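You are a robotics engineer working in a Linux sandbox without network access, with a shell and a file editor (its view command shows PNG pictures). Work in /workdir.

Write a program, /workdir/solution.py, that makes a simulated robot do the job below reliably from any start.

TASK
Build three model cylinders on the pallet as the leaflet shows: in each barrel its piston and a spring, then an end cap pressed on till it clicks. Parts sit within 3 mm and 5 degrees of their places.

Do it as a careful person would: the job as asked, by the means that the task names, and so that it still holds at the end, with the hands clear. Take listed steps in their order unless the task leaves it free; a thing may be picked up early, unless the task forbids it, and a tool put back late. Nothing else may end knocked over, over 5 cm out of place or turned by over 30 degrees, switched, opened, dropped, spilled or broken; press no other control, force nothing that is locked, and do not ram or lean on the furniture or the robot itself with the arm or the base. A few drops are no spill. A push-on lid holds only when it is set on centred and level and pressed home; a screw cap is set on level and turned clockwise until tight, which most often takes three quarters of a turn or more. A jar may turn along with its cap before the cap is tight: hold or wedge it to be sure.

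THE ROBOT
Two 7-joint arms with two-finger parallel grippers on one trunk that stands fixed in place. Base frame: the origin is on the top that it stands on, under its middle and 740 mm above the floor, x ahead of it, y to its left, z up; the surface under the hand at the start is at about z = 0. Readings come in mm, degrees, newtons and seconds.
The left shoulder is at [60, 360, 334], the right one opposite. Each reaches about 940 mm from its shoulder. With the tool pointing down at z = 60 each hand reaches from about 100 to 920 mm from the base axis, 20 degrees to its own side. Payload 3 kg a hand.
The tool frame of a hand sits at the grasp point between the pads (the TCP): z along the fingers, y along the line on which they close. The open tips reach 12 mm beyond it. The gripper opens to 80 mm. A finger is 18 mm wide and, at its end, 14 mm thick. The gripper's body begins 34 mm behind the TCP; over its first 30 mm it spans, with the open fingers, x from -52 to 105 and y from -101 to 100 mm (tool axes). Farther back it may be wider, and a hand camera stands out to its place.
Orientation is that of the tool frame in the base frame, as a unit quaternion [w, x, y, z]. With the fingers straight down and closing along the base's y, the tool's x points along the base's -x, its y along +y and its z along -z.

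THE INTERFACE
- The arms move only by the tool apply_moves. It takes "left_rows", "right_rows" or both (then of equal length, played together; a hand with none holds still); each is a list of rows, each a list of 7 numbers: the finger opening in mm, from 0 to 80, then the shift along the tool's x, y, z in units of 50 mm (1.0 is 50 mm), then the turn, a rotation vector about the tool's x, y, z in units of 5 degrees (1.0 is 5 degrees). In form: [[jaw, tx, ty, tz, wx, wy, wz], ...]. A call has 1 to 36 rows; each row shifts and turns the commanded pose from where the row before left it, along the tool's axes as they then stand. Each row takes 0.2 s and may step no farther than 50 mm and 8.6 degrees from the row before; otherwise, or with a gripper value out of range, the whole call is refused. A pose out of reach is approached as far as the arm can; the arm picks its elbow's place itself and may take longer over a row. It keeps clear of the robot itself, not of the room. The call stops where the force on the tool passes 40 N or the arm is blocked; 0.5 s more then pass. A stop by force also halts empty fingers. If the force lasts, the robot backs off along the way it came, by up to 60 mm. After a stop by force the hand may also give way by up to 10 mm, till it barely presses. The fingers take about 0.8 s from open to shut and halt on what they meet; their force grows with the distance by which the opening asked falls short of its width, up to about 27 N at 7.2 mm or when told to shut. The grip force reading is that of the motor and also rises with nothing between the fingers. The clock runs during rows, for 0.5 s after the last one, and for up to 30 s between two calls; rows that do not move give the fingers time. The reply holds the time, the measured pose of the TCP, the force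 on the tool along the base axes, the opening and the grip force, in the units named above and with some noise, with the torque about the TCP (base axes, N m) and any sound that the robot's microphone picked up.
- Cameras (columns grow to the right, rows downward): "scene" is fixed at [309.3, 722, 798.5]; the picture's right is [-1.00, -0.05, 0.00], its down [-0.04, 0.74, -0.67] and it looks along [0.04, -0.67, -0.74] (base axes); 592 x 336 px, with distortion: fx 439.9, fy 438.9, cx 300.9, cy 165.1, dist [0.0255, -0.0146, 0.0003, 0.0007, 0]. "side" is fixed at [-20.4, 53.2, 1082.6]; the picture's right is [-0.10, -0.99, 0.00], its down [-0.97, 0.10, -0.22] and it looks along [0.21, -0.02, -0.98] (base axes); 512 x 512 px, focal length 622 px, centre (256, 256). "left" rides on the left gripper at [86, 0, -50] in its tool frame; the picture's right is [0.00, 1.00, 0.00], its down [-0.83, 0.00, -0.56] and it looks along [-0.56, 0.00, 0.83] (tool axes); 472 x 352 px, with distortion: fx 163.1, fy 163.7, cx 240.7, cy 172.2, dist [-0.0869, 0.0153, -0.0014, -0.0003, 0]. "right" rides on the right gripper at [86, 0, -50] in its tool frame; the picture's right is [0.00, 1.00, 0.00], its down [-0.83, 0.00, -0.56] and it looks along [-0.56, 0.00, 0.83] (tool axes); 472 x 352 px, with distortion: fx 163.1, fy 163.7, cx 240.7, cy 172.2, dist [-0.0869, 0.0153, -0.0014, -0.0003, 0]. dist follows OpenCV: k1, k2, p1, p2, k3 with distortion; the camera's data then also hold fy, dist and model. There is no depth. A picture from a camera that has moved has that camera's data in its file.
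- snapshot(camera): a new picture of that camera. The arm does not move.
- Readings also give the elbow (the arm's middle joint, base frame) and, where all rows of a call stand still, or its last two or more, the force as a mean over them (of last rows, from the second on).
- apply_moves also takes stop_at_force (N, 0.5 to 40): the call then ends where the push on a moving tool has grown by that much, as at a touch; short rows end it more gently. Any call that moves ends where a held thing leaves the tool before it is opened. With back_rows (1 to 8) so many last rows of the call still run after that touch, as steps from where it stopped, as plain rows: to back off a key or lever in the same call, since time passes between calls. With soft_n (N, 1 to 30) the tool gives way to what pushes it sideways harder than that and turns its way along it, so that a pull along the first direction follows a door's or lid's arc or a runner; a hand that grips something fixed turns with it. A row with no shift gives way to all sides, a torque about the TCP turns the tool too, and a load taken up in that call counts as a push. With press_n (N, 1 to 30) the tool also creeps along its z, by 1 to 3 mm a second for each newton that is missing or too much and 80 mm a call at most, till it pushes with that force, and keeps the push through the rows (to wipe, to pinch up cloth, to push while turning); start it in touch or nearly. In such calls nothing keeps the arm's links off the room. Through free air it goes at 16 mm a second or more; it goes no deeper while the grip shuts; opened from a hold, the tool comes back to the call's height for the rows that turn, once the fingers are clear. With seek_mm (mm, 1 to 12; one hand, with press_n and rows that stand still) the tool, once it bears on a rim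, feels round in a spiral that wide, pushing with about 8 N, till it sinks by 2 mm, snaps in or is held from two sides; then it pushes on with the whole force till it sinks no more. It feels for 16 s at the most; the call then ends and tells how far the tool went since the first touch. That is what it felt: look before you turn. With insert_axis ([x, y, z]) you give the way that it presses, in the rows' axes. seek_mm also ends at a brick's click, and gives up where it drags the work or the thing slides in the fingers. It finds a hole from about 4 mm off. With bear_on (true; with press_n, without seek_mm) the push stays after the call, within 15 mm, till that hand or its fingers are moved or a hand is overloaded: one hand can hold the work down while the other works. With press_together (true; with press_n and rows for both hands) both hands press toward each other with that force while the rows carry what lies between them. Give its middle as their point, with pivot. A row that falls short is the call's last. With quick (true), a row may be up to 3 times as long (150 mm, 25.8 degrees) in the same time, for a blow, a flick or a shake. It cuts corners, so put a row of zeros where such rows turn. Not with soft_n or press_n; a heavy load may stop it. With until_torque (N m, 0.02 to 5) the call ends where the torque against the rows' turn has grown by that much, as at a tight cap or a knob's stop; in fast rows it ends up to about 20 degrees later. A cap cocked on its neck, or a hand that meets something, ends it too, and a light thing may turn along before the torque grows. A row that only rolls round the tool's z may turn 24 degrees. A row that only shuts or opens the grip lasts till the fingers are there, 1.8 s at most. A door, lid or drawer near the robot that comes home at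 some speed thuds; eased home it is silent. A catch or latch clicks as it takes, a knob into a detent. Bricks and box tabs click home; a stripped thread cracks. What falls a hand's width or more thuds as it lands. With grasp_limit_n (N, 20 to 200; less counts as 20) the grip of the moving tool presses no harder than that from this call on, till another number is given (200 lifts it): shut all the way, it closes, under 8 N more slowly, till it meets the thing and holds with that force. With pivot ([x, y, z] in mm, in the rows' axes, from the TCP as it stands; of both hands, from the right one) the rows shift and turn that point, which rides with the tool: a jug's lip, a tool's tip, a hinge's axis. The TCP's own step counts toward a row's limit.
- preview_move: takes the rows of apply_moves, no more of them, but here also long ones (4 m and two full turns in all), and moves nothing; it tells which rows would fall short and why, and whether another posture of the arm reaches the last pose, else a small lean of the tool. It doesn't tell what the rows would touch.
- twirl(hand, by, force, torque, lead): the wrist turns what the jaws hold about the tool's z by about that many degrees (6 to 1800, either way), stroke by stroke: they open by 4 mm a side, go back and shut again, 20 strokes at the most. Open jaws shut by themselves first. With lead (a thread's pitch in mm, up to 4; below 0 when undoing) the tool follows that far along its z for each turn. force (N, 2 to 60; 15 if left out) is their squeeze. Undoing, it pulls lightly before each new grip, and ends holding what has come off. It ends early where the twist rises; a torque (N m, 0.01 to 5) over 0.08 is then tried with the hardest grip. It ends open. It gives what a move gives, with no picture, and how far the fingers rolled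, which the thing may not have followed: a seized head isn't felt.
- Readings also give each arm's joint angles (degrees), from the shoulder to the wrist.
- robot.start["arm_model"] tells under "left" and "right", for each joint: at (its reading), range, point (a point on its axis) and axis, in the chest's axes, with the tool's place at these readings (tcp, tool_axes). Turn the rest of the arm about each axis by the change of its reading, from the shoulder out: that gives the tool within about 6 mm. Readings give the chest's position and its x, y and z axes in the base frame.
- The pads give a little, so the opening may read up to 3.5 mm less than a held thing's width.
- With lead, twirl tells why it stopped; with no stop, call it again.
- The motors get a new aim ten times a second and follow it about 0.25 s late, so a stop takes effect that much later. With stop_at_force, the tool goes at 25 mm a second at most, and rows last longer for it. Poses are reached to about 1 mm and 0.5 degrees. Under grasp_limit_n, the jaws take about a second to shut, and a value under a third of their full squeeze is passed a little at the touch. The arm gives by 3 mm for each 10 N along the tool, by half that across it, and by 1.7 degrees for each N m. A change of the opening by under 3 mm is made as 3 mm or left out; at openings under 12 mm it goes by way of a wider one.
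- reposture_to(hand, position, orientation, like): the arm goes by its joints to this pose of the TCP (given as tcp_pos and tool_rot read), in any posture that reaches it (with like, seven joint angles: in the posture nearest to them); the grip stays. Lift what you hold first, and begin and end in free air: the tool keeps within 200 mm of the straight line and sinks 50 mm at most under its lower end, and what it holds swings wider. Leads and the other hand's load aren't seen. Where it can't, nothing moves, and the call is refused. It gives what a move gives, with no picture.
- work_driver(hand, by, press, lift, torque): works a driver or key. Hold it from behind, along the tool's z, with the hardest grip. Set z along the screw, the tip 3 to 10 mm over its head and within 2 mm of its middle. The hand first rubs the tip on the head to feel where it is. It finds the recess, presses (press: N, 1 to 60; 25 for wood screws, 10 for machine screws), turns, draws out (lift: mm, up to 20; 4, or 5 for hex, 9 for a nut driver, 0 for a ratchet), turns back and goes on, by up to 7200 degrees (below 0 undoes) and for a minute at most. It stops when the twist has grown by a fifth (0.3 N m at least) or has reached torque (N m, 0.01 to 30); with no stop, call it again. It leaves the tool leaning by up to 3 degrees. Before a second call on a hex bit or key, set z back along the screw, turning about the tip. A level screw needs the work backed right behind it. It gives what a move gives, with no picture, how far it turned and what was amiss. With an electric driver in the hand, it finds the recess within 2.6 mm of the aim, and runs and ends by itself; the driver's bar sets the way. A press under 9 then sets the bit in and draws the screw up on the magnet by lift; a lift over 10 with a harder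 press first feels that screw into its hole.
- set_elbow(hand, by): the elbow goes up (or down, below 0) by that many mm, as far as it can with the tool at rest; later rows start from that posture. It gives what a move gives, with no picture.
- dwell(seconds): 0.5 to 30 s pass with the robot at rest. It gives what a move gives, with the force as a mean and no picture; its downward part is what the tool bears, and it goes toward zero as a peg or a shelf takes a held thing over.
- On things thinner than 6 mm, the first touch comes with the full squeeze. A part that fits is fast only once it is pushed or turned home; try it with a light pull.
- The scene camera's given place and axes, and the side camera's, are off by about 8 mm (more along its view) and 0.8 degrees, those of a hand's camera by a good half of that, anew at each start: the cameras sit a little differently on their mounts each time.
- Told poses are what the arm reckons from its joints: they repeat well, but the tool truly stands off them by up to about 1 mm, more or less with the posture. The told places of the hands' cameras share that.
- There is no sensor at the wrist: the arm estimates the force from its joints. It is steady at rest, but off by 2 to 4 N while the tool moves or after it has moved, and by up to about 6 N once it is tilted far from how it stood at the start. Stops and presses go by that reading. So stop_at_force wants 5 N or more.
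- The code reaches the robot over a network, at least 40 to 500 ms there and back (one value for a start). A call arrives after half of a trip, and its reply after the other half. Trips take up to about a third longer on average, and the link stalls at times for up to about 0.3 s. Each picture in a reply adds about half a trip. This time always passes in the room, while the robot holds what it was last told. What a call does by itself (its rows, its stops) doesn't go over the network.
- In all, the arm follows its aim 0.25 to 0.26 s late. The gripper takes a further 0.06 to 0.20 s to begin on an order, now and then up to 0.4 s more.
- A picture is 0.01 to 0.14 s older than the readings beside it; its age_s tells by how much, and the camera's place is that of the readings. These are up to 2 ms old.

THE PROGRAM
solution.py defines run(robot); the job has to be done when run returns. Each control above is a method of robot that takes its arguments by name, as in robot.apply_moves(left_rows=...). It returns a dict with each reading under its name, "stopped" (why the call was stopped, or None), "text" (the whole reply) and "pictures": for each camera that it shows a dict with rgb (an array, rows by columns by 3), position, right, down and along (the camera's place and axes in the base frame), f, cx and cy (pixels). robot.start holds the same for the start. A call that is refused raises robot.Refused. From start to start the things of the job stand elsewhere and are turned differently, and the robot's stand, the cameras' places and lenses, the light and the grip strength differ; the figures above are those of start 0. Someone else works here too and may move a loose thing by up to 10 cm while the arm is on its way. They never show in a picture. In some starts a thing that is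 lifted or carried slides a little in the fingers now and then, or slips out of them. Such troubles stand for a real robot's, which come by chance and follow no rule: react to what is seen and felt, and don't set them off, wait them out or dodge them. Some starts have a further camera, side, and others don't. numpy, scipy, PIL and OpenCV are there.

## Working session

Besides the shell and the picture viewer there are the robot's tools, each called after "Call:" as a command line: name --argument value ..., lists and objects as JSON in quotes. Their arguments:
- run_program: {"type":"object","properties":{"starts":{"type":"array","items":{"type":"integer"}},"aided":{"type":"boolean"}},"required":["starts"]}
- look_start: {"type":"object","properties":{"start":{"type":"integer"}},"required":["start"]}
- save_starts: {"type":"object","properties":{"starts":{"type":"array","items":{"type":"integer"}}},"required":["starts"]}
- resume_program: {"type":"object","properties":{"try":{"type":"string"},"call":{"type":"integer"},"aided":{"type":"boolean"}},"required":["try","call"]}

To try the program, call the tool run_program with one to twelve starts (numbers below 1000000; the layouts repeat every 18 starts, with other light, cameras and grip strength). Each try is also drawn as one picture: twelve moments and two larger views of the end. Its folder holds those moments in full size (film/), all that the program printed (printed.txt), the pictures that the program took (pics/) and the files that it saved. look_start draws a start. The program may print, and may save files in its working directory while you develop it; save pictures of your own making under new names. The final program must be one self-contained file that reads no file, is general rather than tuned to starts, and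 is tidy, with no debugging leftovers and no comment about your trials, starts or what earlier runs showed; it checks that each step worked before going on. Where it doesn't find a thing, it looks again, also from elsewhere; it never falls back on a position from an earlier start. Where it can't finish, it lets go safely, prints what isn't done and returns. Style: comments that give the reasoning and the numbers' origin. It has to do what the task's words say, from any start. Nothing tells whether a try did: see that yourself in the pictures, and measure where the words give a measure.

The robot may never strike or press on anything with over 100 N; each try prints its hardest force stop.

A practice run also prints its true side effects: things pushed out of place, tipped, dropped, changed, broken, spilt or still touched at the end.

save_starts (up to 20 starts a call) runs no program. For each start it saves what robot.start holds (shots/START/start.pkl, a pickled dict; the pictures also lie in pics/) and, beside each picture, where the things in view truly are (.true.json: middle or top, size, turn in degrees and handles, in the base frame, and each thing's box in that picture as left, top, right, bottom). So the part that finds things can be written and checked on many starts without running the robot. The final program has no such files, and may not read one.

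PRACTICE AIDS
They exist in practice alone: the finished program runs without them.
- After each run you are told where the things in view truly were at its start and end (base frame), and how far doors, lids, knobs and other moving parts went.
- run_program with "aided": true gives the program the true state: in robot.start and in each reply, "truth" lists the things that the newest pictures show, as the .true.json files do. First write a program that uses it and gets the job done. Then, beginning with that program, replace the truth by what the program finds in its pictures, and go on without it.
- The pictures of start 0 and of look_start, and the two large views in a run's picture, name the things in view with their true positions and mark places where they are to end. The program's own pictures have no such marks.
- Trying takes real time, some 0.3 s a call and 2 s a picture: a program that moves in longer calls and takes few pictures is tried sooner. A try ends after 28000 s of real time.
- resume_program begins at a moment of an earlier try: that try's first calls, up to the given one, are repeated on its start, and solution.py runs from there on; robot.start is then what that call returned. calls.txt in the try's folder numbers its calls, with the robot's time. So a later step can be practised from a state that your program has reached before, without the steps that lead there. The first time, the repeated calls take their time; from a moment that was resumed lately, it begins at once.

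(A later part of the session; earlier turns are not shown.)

```bash
cd /workdir; sed -n 1,480p src/20_vision.py
```

```text
# --------------------------------------------------------------------------
# Pictures
# --------------------------------------------------------------------------
#
# Things are found by their edges, since glare and the hand's own shadow
# change colours a lot. An outline is an array (n, 2, 3) of short strokes,
# each from a point on an edge to another a little way along it.

def blurred(image, sigma):
    return cv2.GaussianBlur(image, (0, 0), sigma)


def sample(image, pixels):
    """The image's values at an array (..., 2) of places between its pixels."""
    places = pixels.reshape(-1, 2).astype(np.float32)
    count = len(places)
    # OpenCV wants a map of under 32767 rows and columns.
    places = np.resize(places, (count // 256 + 1, 256, 2))
    values = cv2.remap(image, places, None, cv2.INTER_LINEAR)
    values = values.reshape(-1, *image.shape[2:])[:count]
    return values.reshape(pixels.shape[:-1] + image.shape[2:])


class View:
    """A picture from a hand's camera.

    The camera sits a few mm and up to a degree off its told place. The arm's
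    `lens_fix` holds that error: a shift and a turn in the camera's axes.
    """

    def __init__(self, picture, arm):
        self.arm, self.tool_pos, self.tool_rot = arm, arm.pos, arm.rot
        self.told_pos = np.array(picture["position"], float)
        self.told_rot = np.array([picture[axis] for axis in ("right", "down", "along")]).T
        self.focal = np.array([picture["f"], picture.get("fy", picture["f"])])
        self.centre = np.array([picture["cx"], picture["cy"]])
        self.dist = np.array(picture.get("dist", np.zeros(5)), float)
        self.rgb = picture["rgb"].astype(np.float32)
        self.usable = np.zeros(self.rgb.shape[:2], np.uint8)
        self.usable[3:-3, 3:-3] = 1
        for low, high in hand_boxes(arm.read("grip_width"))[SEEN_BOXES]:
            corners = np.array(list(product(*zip(low, high))))
            self.mask(corners @ self.tool_rot.T + self.tool_pos)

    def camera(self, fix=None):
        fix = self.arm.lens_fix if fix is None else fix
        return self.told_pos + self.told_rot @ fix[:3], self.told_rot @ turn_by(fix[3:])

    @property
    def eye(self):
        return self.camera()[0]

    def project(self, points, fix=None):
        """The pixels of points (..., 3); those behind the camera land outside."""
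        eye, rot = self.camera(fix)
        x, y, depth = np.moveaxis((points - eye) @ rot, -1, 0)
        # Beyond the picture's corners the lens formula folds back on itself.
        depth = np.maximum(depth, np.hypot(x, y) / 2.6 + 1e-6)
        x, y = x / depth, y / depth
        k1, k2, p1, p2, k3 = self.dist
        r2 = x * x + y * y
        gain = 1 + r2 * (k1 + r2 * (k2 + r2 * k3)) + 2 * (p1 * y + p2 * x)
        return np.stack([x * gain + p2 * r2, y * gain + p1 * r2], -1) * self.focal + self.centre

    def on_plane(self, pixels, height):
        """Where the rays of pixels (n, 2) meet a level plane."""
        eye, rot = self.camera()
        ideal = (pixels - self.centre) / self.focal
        ideal = cv2.undistortPoints(ideal[:, None], np.eye(3), self.dist)[:, 0]
        rays = np.c_[ideal, np.ones(len(ideal))] @ rot.T
        return eye + rays * (height - eye[2]) / np.minimum(rays[:, 2:], -1e-3)

    def mask(self, corners):
        """Leave out the part of the picture that a convex thing hides."""
        # The lens bends straight edges, so points along them are needed too.
        points = np.linspace(corners[:, None], corners, 12).reshape(-1, 3)
        hull = cv2.convexHull(self.project(points).round().astype(np.int32))
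        cv2.fillConvexPoly(self.usable, hull, 0)

    def without(self, points):
        """A twin of this view in which a convex thing is masked."""
        twin = copy(self)
        twin.usable = self.usable.copy()
        twin.mask(points)
        return twin

    def shows(self, pixels):
        return sample(self.usable, pixels) > 0

    @cached_property
    def grain(self):
        """Per pixel, how clear an edge is there and twice its direction, as a vector.

        Dividing by the contrast nearby makes faint and strong edges count
        alike, and keeps sharp what the lens has blurred.
        """
        tone = blurred(np.log(self.rgb + 30), 0.6)
        dx, dy = (cv2.Sobel(tone, -1, *order, scale=1 / 8) for order in ((1, 0), (0, 1)))
        xx, yy, xy = ((a * b).sum(2) for a, b in ((dx, dx), (dy, dy), (dx, dy)))
        noise = 12 * np.median(xx + yy) + 0.02 ** 2
        return np.dstack([xx - yy, 2 * xy]) / (blurred(xx + yy, 2) + noise)[..., None]

    def agreement(self, strokes, shifts, blur):
        """For each shift of the outline: its summed edge score, and the strokes in sight."""
        along = unit(np.diff(self.project(strokes), axis=1)[:, 0] + 1e-9)
        wanted = -np.c_[along[:, 0] ** 2 - along[:, 1] ** 2, 2 * along[:, 0] * along[:, 1]]
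        pixels = self.project(strokes[:, 0] + shifts[:, None])
        if blur not in self.soft:
            self.soft[blur] = blurred(self.grain, blur)
        shown = self.shows(pixels)
        return ((sample(self.soft[blur], pixels) * wanted).sum(2) * shown).sum(1), shown.sum(1)

    @cached_property
    def soft(self):
        return {}

    @cached_property
    def smooth(self):
        return blurred(self.rgb, 0.6)

    def edges(self, strokes, reach):
        """For strokes in pixels: the normal, the way along it to an edge, and a weight."""
        start, along = strokes[:, 0], unit(strokes[:, 1] - strokes[:, 0] + 1e-9)
        normal = along[:, ::-1] * [1, -1]
        steps = np.arange(-reach - 1, reach + 1.01, 0.5)
        across = start[:, None] + steps[:, None] * normal[:, None]
        profile = sum(sample(self.smooth, across + aside * along[:, None])
                      for aside in (-1, 0, 1)) / 3
        slope = np.linalg.norm(profile[:, 2:] - profile[:, :-2], axis=2)
        before, here, after, steps = slope[:, :-2], slope[:, 1:-1], slope[:, 2:], steps[2:-2]
        # A near edge wins over one that is twice as strong but far.
        merit = ((here >= before) & (here > after)) * np.sqrt(here) * np.exp(-(steps / reach) ** 2)
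        best = np.arange(len(start)), merit.argmax(1)
        bend = np.minimum(before - 2 * here + after, -1e-6)
        way = (steps + 0.25 * (before - after) / bend)[best]
        # Sensor noise gives slopes of up to about 3 grey levels a pixel.
        weight = np.clip((here[best] - 3) / 10, 0, 1) * (merit[best] > 0)
        weight *= self.shows(start) & self.shows(start + way[:, None] * normal)
        return normal, np.where(weight > 0, way, 0), weight


def best_shift(views, outline_for, shifts, blur):
    """(score, shift) for the shift that lays an outline best on the pictures' edges."""
    total, count = np.sum([view.agreement(outline_for(view), shifts, blur) for view in views], 0)
    # A few strokes alone, at a picture's border, can agree by chance.
    scores = total / (count + 15)
    return scores.max(), shifts[scores.argmax()]


def refine(views, pixels_for, spread, reaches):
    """The parameters that put outlines on edges, and the share of strokes that fit.

    `pixels_for(view, parameters)` gives the strokes in pixels. The parameters
    start at zero, and `spread` tells how far each is expected to be off.
    """
    spread = np.asarray(spread, float)
    scaled = np.zeros(len(spread))
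    for reach in reaches:
        rates, ways, weights, shown = [], [], [], 0
        for view in views:
            strokes = pixels_for(view, scaled * spread)
            normal, way, weight = view.edges(strokes, reach)
            nudged = [pixels_for(view, (scaled + nudge) * spread)[:, 0] - strokes[:, 0]
                      for nudge in 0.01 * np.eye(len(spread))]
            rates.append((nudged * normal).sum(2).T / 0.01)
            ways.append(way)
            weights.append(weight)
            shown += view.shows(strokes[:, 0]).sum()
        rates, ways, weights = (np.concatenate(each) for each in (rates, ways, weights))
        step = np.zeros(len(spread))
        for _ in range(5):
            # Neighbouring strokes err together, so each counts as good to 1 px only.
            trust = weights / (1 + ((ways - rates @ step) / (reach / 4)) ** 2)
            step = np.linalg.solve((rates.T * trust) @ rates + np.eye(len(spread)),
                                   rates.T @ (trust * ways) - scaled)
        scaled += step
    fitting = (np.abs(ways - rates @ step) < 0.8) & (weights > 0.2)
    return scaled * spread, fitting.sum() / max(shown, 1)


def line_strokes(start, end, spacing):
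    start, end = np.array(start, float), np.array(end, float)
    points = lattice(start, end - start, spacing=spacing)
    return np.stack([points, points + 0.5 * unit(end - start)], 1)


def ring_strokes(part, radius, height, count):
    points, out = part.ring(radius, height, count)
    return np.stack([points, points + 0.5 * np.cross(part.axis, out)], 1)


def square(half, step):
    """Level shifts of up to `half` in x and y."""
    steps = np.arange(-half, half + step / 2, step)
    return np.array(list(product(steps, steps, [0.0])))


# --------------------------------------------------------------------------
# Finding the pallet and the leaflet
# --------------------------------------------------------------------------

def pallet_outline():
    """The edges of the pallet's top in its own frame: sides, strip and pockets."""
    x, y = PALLET_HALF
    lines = [((side * x, -62), (side * x, 62)) for side in (-1, 1)]
    lines += [((-38, side * y), (38, side * y)) for side in (-1, 1)]
    lines += [((edge, -21), (edge, 21)) for edge in STRIP_X]
    strokes = [line_strokes((*a, PALLET_TOP), (*b, PALLET_TOP), 4) for a, b in lines]
    for x, y in POCKETS:
        pocket = Part("cap", np.array([x, y, PALLET_TOP]))
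        strokes.append(ring_strokes(pocket, POCKET_RADIUS, 0, 32))
    return np.vstack(strokes)


def strips(view):
    """A pallet Frame for each way to read an orange bar in the picture as its strip."""
    red, green, blue = np.moveaxis(view.smooth + 1, 2, 0)
    table = np.median((view.smooth + 1)[view.usable > 0], axis=0)
    orange = ((green / red < 0.78 * table[1] / table[0]) & (green / red > 0.3)
              & (blue / green < 0.9 * table[2] / table[1]) & (red > 50) & (view.usable > 0))
    count, labels = cv2.connectedComponents(orange.astype(np.uint8))
    for label in range(1, count):
        pixels = np.argwhere(labels == label)[:, ::-1]
        if len(pixels) > 25:
            points = view.on_plane(pixels, PALLET_TOP)[:, :2].astype(np.float32)
            middle, sides, angle = cv2.minAreaRect(points)
            if 38 < max(sides) < 60 and min(sides) < 16:
                for yaw in angle + 90 * (sides[0] > sides[1]) + np.array([0, 180]):
                    origin = flat(middle) - turn_by(UP * yaw) @ [np.mean(STRIP_X), 0, 0]
                    yield Frame(origin, wrapped(yaw))


def align(views, outline, frame, half, step, turns, blur):
    """(score, Frame) for the best place of an outline near the given one."""
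    tried = []
    for yaw in frame.yaw + np.array(turns):
        strokes = Frame(frame.origin, yaw).place(outline)
        score, shift = best_shift(views, lambda _: strokes, square(half, step), blur)
        tried.append((score, Frame(frame.origin + shift, yaw)))
    return max(tried, key=first)


def find_pallet(views):
    """The pallet's Frame to a few mm, or None. The leaflet shows strips too,
    but no pallet's edges stand round them."""
    outline = pallet_outline()[::2]
    tried = [align([view], outline, frame, 6, 2, range(-6, 7, 3), 1.0)
             for view in views for frame in strips(view)]
    tried.sort(key=first, reverse=True)
    good = [frame for score, frame in tried if score > 0.5 * tried[0][0]]
    if not good or tried[0][0] < 0.3:
        return None
    alike = [frame for frame in good if np.linalg.norm(frame.origin - good[0].origin) < 30]
    return Frame(np.mean([frame.origin for frame in alike], 0), good[0].yaw)


def fit_camera(views, pallet):
    """(lens_fix, pallet Frame, share of edges that fit) from views of the pallet.

    The pallet stays put while the hand turns and tilts round it, so what
    moves from picture to picture is the camera's error.
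    """
    outline = pallet_outline()

    def moved(by):
        return Frame(pallet.origin + [*by[6:8], 0], pallet.yaw + by[8])

    # Each picture is first matched alone, since at the start they disagree
    # by more than the distance between neighbouring edges.
    matches = [align([view], outline[::2], pallet, 21, 3, (-3, 0, 3), 2.0)[1] for view in views]
    start = least_squares(
        lambda by: np.concatenate([by[:6] / [5, 5, 5, 0.5, 0.5, 0.5] * 3] + [
            (view.project(moved(by).place(outline[::8, 0]), by[:6])
             - view.project(match.place(outline[::8, 0]))).ravel()
            for view, match in zip(views, matches)]),
        np.zeros(9), loss="soft_l1", f_scale=2).x

    def pixels_for(view, by):
        return view.project(moved(start + by).place(outline), (start + by)[:6])

    by, share = refine(views, pixels_for, [8, 8, 8, 1, 1, 1, 10, 10, 3], (7, 5, 3.5, 2.5, 2, 2))
    return (start + by)[:6], moved(start + by), share


def find_leaflet(views):
    """The leaflet's Frame: first the line of its front edge, then its place along it."""
    front = line_strokes((0, -LEAFLET_HALF, 0), (0, LEAFLET_HALF, 0), 14)
    slopes = [line_strokes((0, y, 0), LEAFLET_RIDGE * 0.6 + (0, y, 0), 10)
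              for y in (-LEAFLET_HALF, LEAFLET_HALF)]
    # The printed face begins 3 mm behind the board's foremost corner.
    outline = np.vstack([front, *slopes]) + [3, 0, 0]
    across = line_strokes((0, -450, 0), (0, 450, 0), 14)
    # The table's own rear edge lies farther off than 660 mm.
    forward = np.arange(300, 660, 3)[:, None] * [1.0, 0, 0]
    lines = [(*best_shift(views, lambda _: across @ turn_by(UP * yaw).T, forward, 1.5), yaw)
             for yaw in np.arange(-45, 45.1, 1.5)]
    _, origin, yaw = max(lines, key=first)
    sideways = np.arange(-450, 450, 3)[:, None] * turn_by(UP * yaw)[:, 1]
    _, shift = best_shift(views, lambda _: Frame(origin, yaw).place(outline), sideways, 1.5)
    score, frame = align(views, outline, Frame(origin + shift, yaw), 8, 2, (-2, -1, 0, 1, 2), 1.0)
    return frame if score > 0.35 else None


# --------------------------------------------------------------------------
# Finding parts
# --------------------------------------------------------------------------

# Typical colours under any of the lights, as logarithms of the ratio of the
# part's red, green and blue to those of the table beside it.
TINTS = {
    "red barrel": (-0.25, -1.15, -1.05), "black barrel": (-1.4, -1.3, -1.15),
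    "silver barrel": (0.0, 0.05, 0.2), "brass piston": (-0.3, -0.4, -1.1),
    "nylon piston": (0.0, 0.05, 0.15), "spring": (-0.6, -0.55, -0.45),
    "cap": (-1.35, -0.5, 0.25),
}

# Edge scores: a part's own outline gets 0.65 to 1.3 from afar and 0.4 or more
# from close by, a wrong outline up to 0.5, the bare table under 0.2.
FOUND = 0.52
WORTH_A_LOOK = 0.25     # glare on a lying piston brings it down to 0.3
CONFIRMED = 0.48
STILL_THERE = 0.3
# In a pocket, the rims of the layer below score well too. These values lie
# between the scores with and without the part.
SEATED = {BARREL: 0.5, PISTON: 0.53, SPRING: 0.64, CAP: 0.85}


def part_outline(part, eye, spacing):
    """The rims and flanks that can be seen from `eye`."""
    stack = part.shape.stack
    rims = part.shape.rims + (PISTON_FOOT,) * (part.shape is PISTON and part.lying)
    strokes = [ring_strokes(part, radius, height, int(2 * np.pi * radius / spacing) + 4)
               for radius, height in rims]
    aside = np.cross(part.axis, eye - part.foot)
    distance = np.linalg.norm(aside)
    for (radius, bottom, top), side in product(stack, (-1, 1)):
        if distance > 2 * radius + 20 and top - bottom > 3:
            # A flank is where the line of sight grazes the cylinder.
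            near = radius / distance
            flank = part.foot + near * (np.cross(aside, part.axis) * near
                                        + side * np.sqrt(1 - near ** 2) * aside)
            slant = np.linalg.norm(eye - part.foot) / distance
            strokes.append(line_strokes(flank + part.axis * (bottom + 1),
                                        flank + part.axis * (top - 1), spacing * slant))
    strokes = np.vstack(strokes)
    # A stroke is hidden if its ray to the eye runs 0.6 mm deep through the part.
    rays = strokes[:, :1] + unit(eye - strokes[:, :1]) * np.arange(2.5, 50, 1.5)[:, None]
    height = (rays - part.foot) @ part.axis
    off_axis = np.linalg.norm(np.cross(rays - part.foot, part.axis), axis=-1)
    inside = [(off_axis < radius - 0.6) & (bottom + 0.6 < height) & (height < top - 0.6)
              for radius, bottom, top in stack]
    return strokes[~np.any(inside, axis=(0, 2))]


def tint(views, part):
    """The colour where the part would be, in the terms of TINTS; None if unseen."""
    core = np.vstack([part.ring((radius + part.shape.bore) / 2, height, 8)[0]
                      for radius, bottom, top in part.shape.stack
                      for height in (top - 1, (bottom + top) / 2)])
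    beside = Part(part.kind, flat(part.middle) + UP * part.lowest).ring(36, 0, 24)[0]
    tints = []
    for view in views:
        pixels = [view.project(points) for points in (core, beside)]
        colours = [sample(view.rgb, each)[view.shows(each)] for each in pixels]
        if min(map(len, colours)) >= 8:
            inner, outer = (np.median(np.log(each + 10), axis=0) for each in colours)
            tints.append(inner - outer)
    return np.median(tints, axis=0) if tints else None


def fit_part(views, part, spread, axes=np.eye(3)):
    """The part, shifted along and turned about `axes` to lie on the edges."""
    outlines = {view: part_outline(part, view.eye, 1.5) for view in views}

    def motion(by):
        rot = turn_by(axes @ by[3:])
        return rot, part.middle + axes @ by[:3] - rot @ part.middle

    def pixels_for(view, by):
        rot, shift = motion(by)
        return view.project(outlines[view] @ rot.T + shift)

    return part.moved(*motion(refine(views, pixels_for, spread, (3, 2, 2))[0]))


def resting_spread(part):
    """How far a part at rest may be off: sideways, and in the way that it points."""
    return [3, 3, 0.1, 0, 0, 10 * part.lying]


def resting_axes(shape, yaws=range(0, 360, 15)):
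    """The ways that a part can rest on something level."""
    # A piston's rod slopes down from the disc's edge to its own end.
    slope = (12.3 - 5) / 36 if shape is PISTON else 0
    lying = [unit(turn_by(UP * yaw) @ [1, 0, -slope]) for yaw in yaws]
    return [UP, *lying] + [-UP] * (shape is not PISTON)


def off_colour(colour, kind):
    """The doubt that a colour casts. Shadow and glare change brightness more than hue."""
    miss = colour - TINTS[kind]
    return 0.8 * np.sum((miss - 0.7 * miss.mean()) ** 2)


def outline_score(views, part, within):
    return best_shift(views, lambda view: part_outline(part, view.eye, 1.5),
                      square(within, 1), 0.8)[0]


def close_merit(views, part):
    """The outline's score, raised by a colour that is the part's and not the table's."""
    colour = tint(views, part)
    if colour is None:
        return 0.0
    telling = min(off_colour(np.zeros(3), part.kind), 0.35)
    return outline_score(views, part, 0) + telling - off_colour(colour, part.kind)


def identify(views, spot, kinds, axes_for):
    """(merit, Part) for the likeliest of the kinds at rest within 15 mm of the spot."""
    views = [view for view in views if view.shows(view.project(spot + 10 * UP))]
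    best = (0.0, None)
    for shape in dict.fromkeys(SHAPE_OF[kind] for kind in kinds if views):
        alike = [kind for kind in kinds if SHAPE_OF[kind] is shape]
        tried = []
        for axis in axes_for(shape):
            part = Part(alike[0], spot, axis).resting_at(spot)
            score, shift = best_shift(views, lambda view: part_outline(part, view.eye, 4),
                                      square(15, 2), 0.8)
            tried.append((score, part.foot + shift, axis))
        score, foot, axis = max(tried, key=first)
        colour = tint(views, Part(alike[0], foot, axis)) if score > best[0] else None
        for kind in alike * (colour is not None):
            merit = score - off_colour(colour, kind)
            if merit > best[0]:
                best = (merit, Part(kind, foot, axis))
    return best


def busy_spots(views, room):
    """Places on the free table where nearly every picture shows edges.

    A thing covers its own place from all sides, and others from some only.
    """
    across = np.arange(-660, 660, 3.0)
    places = np.stack(np.meshgrid(np.arange(-40, 630, 3.0), across, 8.0), -1)[:, :, 0]
    seen = []
    for view in views:
        pixels = view.project(places)
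        busy = sample(blurred(np.linalg.norm(view.grain, axis=2), 2.5), pixels)
        seen.append(np.where(view.shows(pixels), busy, np.inf))
    count = np.isfinite(seen).sum(0)
    fused = np.take_along_axis(np.sort(seen, axis=0), count[None] // 4, 0)[0]
    fused = blurred(np.where(count > 0, fused, 0).astype(np.float32), 1.5)
    # The table's sides, 550 mm off or more, are busy all along.
    sides = across[(np.median(fused, axis=1) > 0.25) & (np.abs(across) > 500)]
    fused[(across < sides[sides < 0].max(initial=-700) + 12)
          | (across > sides[sides > 0].min(initial=700) - 12)] = 0
    peaks = places[(fused == ndimage.maximum_filter(fused, 9)) & (fused > 0.25)]
    return [flat(spot) for spot in peaks if room.is_table(spot)]


def pallet_spots(pallet):
    """Places where a dropped part may rest: the pallet's top, plate and pockets."""
    top = lattice((-42, -66, PALLET_TOP), (84, 0, 0), (0, 132, 0), spacing=30)
    ledges = lattice((-40, -88, PLATE_TOP), (80, 0, 0), (0, 176, 0), spacing=30)
    pockets = [(*pocket, SEAT[BARREL]) for pocket in POCKETS]
    return pallet.place(np.vstack([top, ledges[np.abs(ledges[:, 1]) > 80], pockets]))


def mask_fixed(views, room):
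    for view in views:
        view.mask(room.leaflet.place(LEAFLET_CORNERS))
        for part in room.built():
            view.mask(part.hull()[::3])


def pallet_share(room, part):
```

```bash
cd /workdir; sed -n 480,640p src/20_vision.py; cat src/30_arm.py
```

```text
def pallet_share(room, part):
    """How much of an outline's score the bare pallet's own edges account for."""
    x, y, _ = (part.middle - room.pallet.origin) @ turn_by(UP * room.pallet.yaw)
    if abs(x) > PALLET_HALF[0] + 20 or abs(y) > PALLET_HALF[1] + 40:
        return 0.0
    return max(0.0, outline_score(room.bare_views, part, 2) - 0.15)


def candidates(views, room):
    """Readings of the parts that `room.loose` lacks, while the caller fills it.

    First come those that stand on the table, then the less certain ones:
    fallen, or on the pallet.
    """
    def is_open(point, berth):
        return all(np.linalg.norm(point - part.middle) > berth
                   for part in room.loose + room.built())

    def likely(places, kinds, axes_for, least):
        readings = [(*identify(seen, spot, kinds, axes_for), seen)
                    for spot, seen in places if is_open(spot + 10 * UP, 24)]
        readings = [(merit - pallet_share(room, part), part, seen)
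                    for merit, part, seen in readings if merit > least]
        for merit, part, seen in sorted(readings, key=first, reverse=True):
            if (merit > least and part.kind in room.missing() and is_open(part.middle, 18)
                    and (part.lowest > 5 or room.is_table(part.middle))):
                yield fit_part(seen, part, resting_spread(part))

    mask_fixed(views, room)
    on_table = [view.without(room.pallet.place(PALLET_CORNERS)) for view in views]
    places = [(spot, on_table) for spot in busy_spots(on_table, room)]
    # At first all kinds are tried, lest a part be taken for one that's missing.
    yield from likely(places, list(SHAPE_OF), lambda _: [UP], FOUND)
    places += [(spot, views) for spot in pallet_spots(room.pallet)]
    yield from likely(places, list(room.missing()), resting_axes, WORTH_A_LOOK)


def all_axes():
    """Directions all round, about 15 degrees apart."""
    heights = np.linspace(-1, 1, 180)
    turns = np.arange(180) * np.pi * (3 - np.sqrt(5))     # the golden angle
    across = np.sqrt(1 - heights ** 2)
    return np.c_[across * np.cos(turns), across * np.sin(turns), heights]


def tones_round(view, middle, radii):
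    """Log brightness on level circles, as an array (radius, direction)."""
    pixels = view.project(middle + np.multiply.outer(radii, COMPASS))
    return np.log(sample(view.smooth, pixels).mean(-1) + 10)[:, view.shows(pixels).all(0)]


def is_inverted(views, part):
    """Whether a barrel shows no bore, or a cap its spigot, 10 to 15 mm off the axis.

    Across that band a cap's tone varies by 0.03 on top and 0.11 underneath,
    a barrel's by over 0.4 on top and by under 0.13 underneath.
    """
    top = part.middle + UP * part.height / 2
    tones = np.hstack([tones_round(view, top, np.arange(10.5, 15.1, 0.5)) for view in views])
    relief = np.median(np.ptp(tones, axis=0))
    return relief > 0.06 if part.shape is CAP else relief < 0.27 and part.shape is BARREL


def spring_axis(views, middle):
    """The way that a spring points, which its outline hardly tells.

    Standing, it shows a bright coil round a dark bore. Lying, it is striped.
    """
    tones = np.hstack([tones_round(view, middle, [2.0, 7.7]) for view in views])
    if np.median(tones[1] - tones[0]) > 0.25:     # 0.5 or more standing, about 0 lying
        return UP
    patch = (middle + 6 * UP + square(4, 0.5)).reshape(17, 17, 3)
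    slopes = np.hstack([np.reshape(np.gradient(sample(view.rgb, view.project(patch)).sum(2)), (2, -1))
                        for view in views])
    return flat(np.linalg.eigh(slopes @ slopes.T)[1][:, 1])


def recognise(views, guess, room):
    """The part that close pictures show near the guess, in any attitude; or None."""
    def best_among(axes, levels, spread_for):
        spot = flat(guess.middle)
        shifts = np.vstack([square(12, 2) + UP * level for level in levels])
        tried = []
        for axis in axes:
            part = Part(guess.kind, spot, axis).resting_at(spot)
            score, shift = best_shift(views, lambda view: part_outline(part, view.eye, 4),
                                      shifts, 2.0)
            tried.append((score, part.moved(np.eye(3), shift)))
        tried.sort(key=first, reverse=True)
        fits = [fit_part(views, part, spread_for(part)) for _, part in tried[:8]]
        return max(((close_merit(views, part) - pallet_share(room, part), part) for part in fits),
                   key=first)

    mask_fixed(views, room)
    merit, part = best_among(resting_axes(guess.shape), [guess.lowest], resting_spread)
    others = room.obstacles(but=[guess])
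    if (np.linalg.norm(others[:, :3] - guess.middle, axis=1) - others[:, 3]).min() < 30:
        # It may lean on something. With that much freedom, the fit has to be clearly better.
        levels = SEAT[BARREL] * (guess.lowest > 30) + np.array([0, 7, 14])
        free_merit, free = best_among(all_axes(), levels, lambda _: [3, 3, 3, 10, 10, 10])
        if free_merit > merit + 0.15:
            merit, part = free_merit, free
    if merit < CONFIRMED:
        return None
    axis = part.axis
    if part.shape is SPRING:
        axis = spring_axis(views, part.middle)
    elif not part.lying and part.standing == is_inverted(views, part):
        axis = -axis
    return Part(part.kind, part.middle - axis * part.height / 2, axis)


def sight_part(views, part):
    """The part as close pictures show it, or None if it isn't in the last one.

    If it has moved, the earlier pictures are out of date.
    """
    score, shift = best_shift(views[-1:], lambda view: part_outline(part, view.eye, 1.5),
                              square(10, 1), 1.0)
    part = part.moved(np.eye(3), shift)
    if score < STILL_THERE and close_merit(views[-1:], part) < CONFIRMED:
        return None
    return fit_part(views[-1:] if np.linalg.norm(shift) > 2.5 else views, part, resting_spread(part))


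def sight_held(view, held):
    """The held part in the tool frame, as the picture shows it.

    One picture can't tell a shift toward the camera's side from one along
    the fingers, so a slide is taken to be downward, as weight would make it.
    The pads centre the part; what it seems off between them is the camera's
    error, which is kept, because it is in the sighting of the target too.
    """
    part = held.moved(view.tool_rot, view.tool_pos)
    drops = np.arange(-8, 12.1, 0.5)[:, None] * -UP
    _, shift = best_shift([view], lambda _: part_outline(part, view.eye, 1.5), drops, 1.0)
    axes = np.array([np.cross(view.tool_rot[:, 1], UP), view.tool_rot[:, 1], UP]).T
    slid = part.moved(np.eye(3), shift)
    # The fit itself scatters by up to 4 degrees and 1.5 mm; less isn't believed.
    seen = fit_part([view], slid, [0.05, 1, 2, 0, 3, 0], axes)
    if seen.axis @ part.axis > np.cos(np.radians(4)):
        moved = fit_part([view], slid, [0.05, 1, 2, 0, 0, 0], axes).foot - part.foot
        seen = part.moved(np.eye(3), moved if abs(moved[2]) > 1.5 else flat(moved))
    return seen.moved(view.tool_rot.T, -view.tool_rot.T @ view.tool_pos)


def sight_pocket(view, pallet, site):
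    """The middle of an empty pocket, from its rim and the pallet's edges near it."""
    outline = pallet_outline()
    near = np.linalg.norm(outline[:, 0, :2] - site.offset, axis=1) < 50
    strokes = pallet.place(outline[near])
    shift, _ = refine([view], lambda view, by: view.project(strokes + flat(by)), [1, 1], (3, 2, 2))
    return pallet.place([*site.offset, 0]) + flat(shift)


def shows_seated(view, part):
    """Whether the part's uppermost rims are seen where it belongs, from above."""
    rims = [ring_strokes(part, radius, height, 24) for radius, height in part.shape.rims
            if height > part.height - 2]
    score, _ = best_shift([view], lambda _: np.vstack(rims), square(2, 0.5), 0.8)
    return score > SEATED[part.shape]

# --------------------------------------------------------------------------
# One arm
# --------------------------------------------------------------------------

CAMERA_AT = np.array([86.0, 0.0, -50.0])    # tool frame, as documented
ROWS_PER_CALL = 36
ROW_TURN = 8.0                              # a row may turn 8.6 degrees
TOUCH = 7.0                                 # the force reading wanders by up to 4 N
FIRM = 12.0                                 # more than a part that merely rubs


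def tip_depth(pitch):
    """How far the lowest corner of a finger (18 wide, 12 long) is under the TCP."""
    angle = np.radians(pitch)
    return 12 * np.cos(angle) + 9 * abs(np.sin(angle))


def aimed(camera, yaw, pitch):
    """The tool pose that puts the hand's camera at the given point."""
    pose = Pose(np.asarray(camera, float), yaw, pitch)
    return pose.shifted(-pose.rot @ CAMERA_AT)


class Arm:
    """Moves one arm, and knows which poses it can take with ease."""

    def __init__(self, robot, name):
        self.robot, self.name = robot, name
        self.side = 1 if name == "left" else -1
        self.reply = robot.start
        self.jaw = float(np.clip(self.read("grip_width"), 0, 80))
        self.held = None                # a Part in the tool frame
        self.lens_fix = np.zeros(6)     # see View
        self.pallet = None              # the pallet's Frame as this arm reckons
        self.parked = False
        self.heard_snap = False
        model = robot.start["arm_model"][name]
        self.model = {key: np.array(value, float) for key, value in model.items()}
        self.chest = np.array(robot.start["chest position"], float)
        self.shoulder = self.chest + self.model["point"][1]

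    def read(self, what):
        return self.reply[f"{self.name}_{what}"]

    @property
    def pos(self):
        return np.array(self.read("tcp_pos"), float)

    @property
    def rot(self):
        return Rotation.from_quat(np.roll(self.read("tool_rot"), -1)).as_matrix()

    @property
    def pose(self):
        rot = self.rot
        # The last joint tells which turn of the yaw the hand is in.
        wound = self.azimuth(self.pos) + self.side * self.read("joint angles")[6]
        yaw = wound + wrapped(bearing(rot[:, 1]) - 90 - wound)
        return Pose(self.pos, yaw, np.degrees(np.arctan2(rot[2, 0], -rot[2, 2])))

    def azimuth(self, point):
        return bearing(point - self.shoulder)

    def radius(self, point):
        return np.linalg.norm(flat(point - self.shoulder))

    def windings(self, yaw, point):
        """The turns of this yaw that the last joint (-209 to 119) allows there."""
        return [turn for turn in wrapped(yaw) + np.array([-360, 0, 360])
                if -195 <= self.side * (turn - self.azimuth(point)) <= 105]

    # ---- kinematics

    def chain(self, angles):
        """The joints' points and axes, and the tool's place and axes."""
        rot, shift, points, axes = np.eye(3), self.chest, [], []
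        for point, axis, by in zip(self.model["point"], self.model["axis"],
                                   angles - self.model["at"]):
            points.append(rot @ point + shift)
            axes.append(rot @ unit(axis))
            turn = turn_by(axes[-1] * by)
            rot, shift = turn @ rot, turn @ (shift - points[-1]) + points[-1]
        return (np.array(points), np.array(axes), rot @ self.model["tcp"] + shift,
                rot @ self.model["tool_axes"].T)

    def posture(self, pose):
        """Joint angles and points for the pose with the elbow up, or None."""
        goal = pose.rot
        azimuth = self.azimuth(pose.backed(200).pos)
        angles = np.array([-self.side * azimuth, 20, 0, 130, 0, 40,
                           self.side * (pose.yaw - azimuth)])
        free = [0, 1, 3, 4, 5, 6]       # joint 3 at zero keeps the elbow up
        for _ in range(40):
            points, axes, pos, rot = self.chain(angles)
            # 300 mm weigh as much as a radian.
            miss = np.r_[(pose.pos - pos) / 300, np.radians(turn_of(goal @ rot.T))]
            if np.linalg.norm(miss) < 0.005:
                return angles, points
            rates = np.c_[np.cross(axes, pos - points) / 300, axes][free]
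            step = rates @ np.linalg.solve(rates.T @ rates + 0.001 * np.eye(6), miss)
            angles[free] += np.degrees(step) / max(1, np.abs(step).max() / 0.4)
        return None

    def strain(self, angles):
        """0 for an easy posture, 1 and more where a joint is nearly at its end.

        Near an end the arm swings its elbow out or flips its wrist, and then
        its links are no longer where they were planned to be. Joint 4 counts
        as straight at 30 degrees, and joint 5 as flipping at 110.
        """
        low, high = self.model["range"].T.copy()
        low[3], low[4], high[4] = 30, -110, 110
        room = np.minimum(angles - low, high - angles).min()
        return max(0.0, (14 - room) / 10)

    # ---- commands

    def rows(self, poses):
        pos, rot, rows = self.pos, self.rot, []
        for pose in poses:
            rows.append([self.jaw, *(rot.T @ (pose.pos - pos) / 50),
                         *(turn_of(rot.T @ pose.rot) / 5)])
            pos, rot = pose.pos, pose.rot
        return [[float(value) for value in row] for row in rows]

    def play(self, rows, **options):
        """Play rows; True unless something stopped them."""
        for start in range(0, len(rows), ROWS_PER_CALL):
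            batch = {f"{self.name}_rows": rows[start:start + ROWS_PER_CALL]}
            self.reply = self.robot.apply_moves(**batch, **options)
            self.heard_snap |= "snap" in self.reply["text"]
            stopped = self.reply["stopped"] or ""
            if self.held and ("left the tool" in stopped or self.is_empty):
                self.held = None
                raise Lost
            if stopped:
                return False
        return True

    def follow(self, path, step=40.0):
        """Go through the poses, which are taken to be in free air."""
        self.parked = False
        done = self.play(self.rows(subdivided([self.pose, *path], step, ROW_TURN)))
        if not done or np.linalg.norm(self.pos - path[-1].pos) > 6:
            raise Hindered

    @property
    def elbow_is_out(self):
        """Joint 3 stays within 40 degrees unless the arm had to swing its elbow."""
        return abs(self.read("joint angles")[2]) > 45

    def raise_elbow(self):
        """The arm keeps a swung elbow, and later winds its shoulder up with it."""
        if self.elbow_is_out:
            with suppress(self.robot.Refused):
                self.reply = self.robot.set_elbow(hand=self.name, by=300)

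    def reposture(self, pose):
        """Go to the pose by the joints, into the posture with the elbow up."""
        self.parked = False
        self.reply = self.robot.reposture_to(
            hand=self.name, position=pose.pos.tolist(), like=self.posture(pose)[0].tolist(),
            orientation=np.roll(Rotation.from_matrix(pose.rot).as_quat(), 1).tolist())

    def allows(self, path):
        """Whether the robot's own check passes the path."""
        poses = subdivided([self.pose, *path], 200, 45)[:ROWS_PER_CALL]
        reply = self.robot.preview_move(**{f"{self.name}_rows": self.rows(poses)})
        return "fall short" not in reply["text"]

    def slide(self, shifts, step, **options):
        """Shift the tool by each of `shifts` in turn, without turning it."""
        rows = []
        for shift in shifts:
            count = max(1, int(np.ceil(np.linalg.norm(shift) / step)))
            move = self.rot.T @ shift / count / 50
            rows += [[self.jaw, *map(float, move), 0.0, 0.0, 0.0]] * count
        return self.play(rows, **options)

    def open_to(self, width):
        self.jaw = float(width)
        self.slide([np.zeros(3)], 1)

    def line_up(self, goal):
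        """Bring the TCP within 0.3 mm of the upright line through `goal`.

        Joint friction swallows small steps, and leaves an error that depends
        on the way the arm last went. So each correction is made on a short
        way up, and ends going down, as the insertion will.
        """
        for _ in range(4):
            miss = goal - self.pos
            if np.linalg.norm(miss[:2]) < 0.3:
                return
            if not self.slide([miss + 6 * UP, -6 * UP, np.zeros(3)], 6, stop_at_force=FIRM):
                raise Hindered

    def grips(self, shape):
        """The pads give, so a held part reads up to 3.5 mm under its width."""
        return -4.5 < self.read("grip_width") - shape.width < 1.5

    @property
    def is_empty(self):
        """Whether the fingers have shut on nothing. The thinnest grip reads 6.5 mm."""
        return self.read("grip_width") < 4

    @property
    def holds_askew(self):
        """Whether the held part points along the closing line, more or less."""
        return abs(self.held.axis[1]) > 0.3

    @property
    def upright_pitch(self):
        """The pitch at which the held part stands upright."""
        return np.degrees(np.arctan2(self.held.axis[0], -self.held.axis[2]))

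    def carried(self):
        """The held part in the base frame."""
        return self.held.moved(self.rot, self.pos)

    def take(self, part):
        """Note the part, given in the base frame, as being in the hand."""
        self.held = part.moved(self.rot.T, -self.rot.T @ self.pos)
        if not self.holds_askew:
            # The pads turn it square to their closing line.
            self.held.axis = unit(self.held.axis * [1, 0, 1])

    def placing(self, foot, yaw, pitch):
        """The pose that puts the held part's foot at the given point."""
        pose = Pose(foot, yaw, pitch)
        return pose.shifted(-pose.rot @ self.held.foot)

    def look(self):
        picture = self.robot.snapshot(camera=self.name)["pictures"][self.name]
        return View(picture, self)
```

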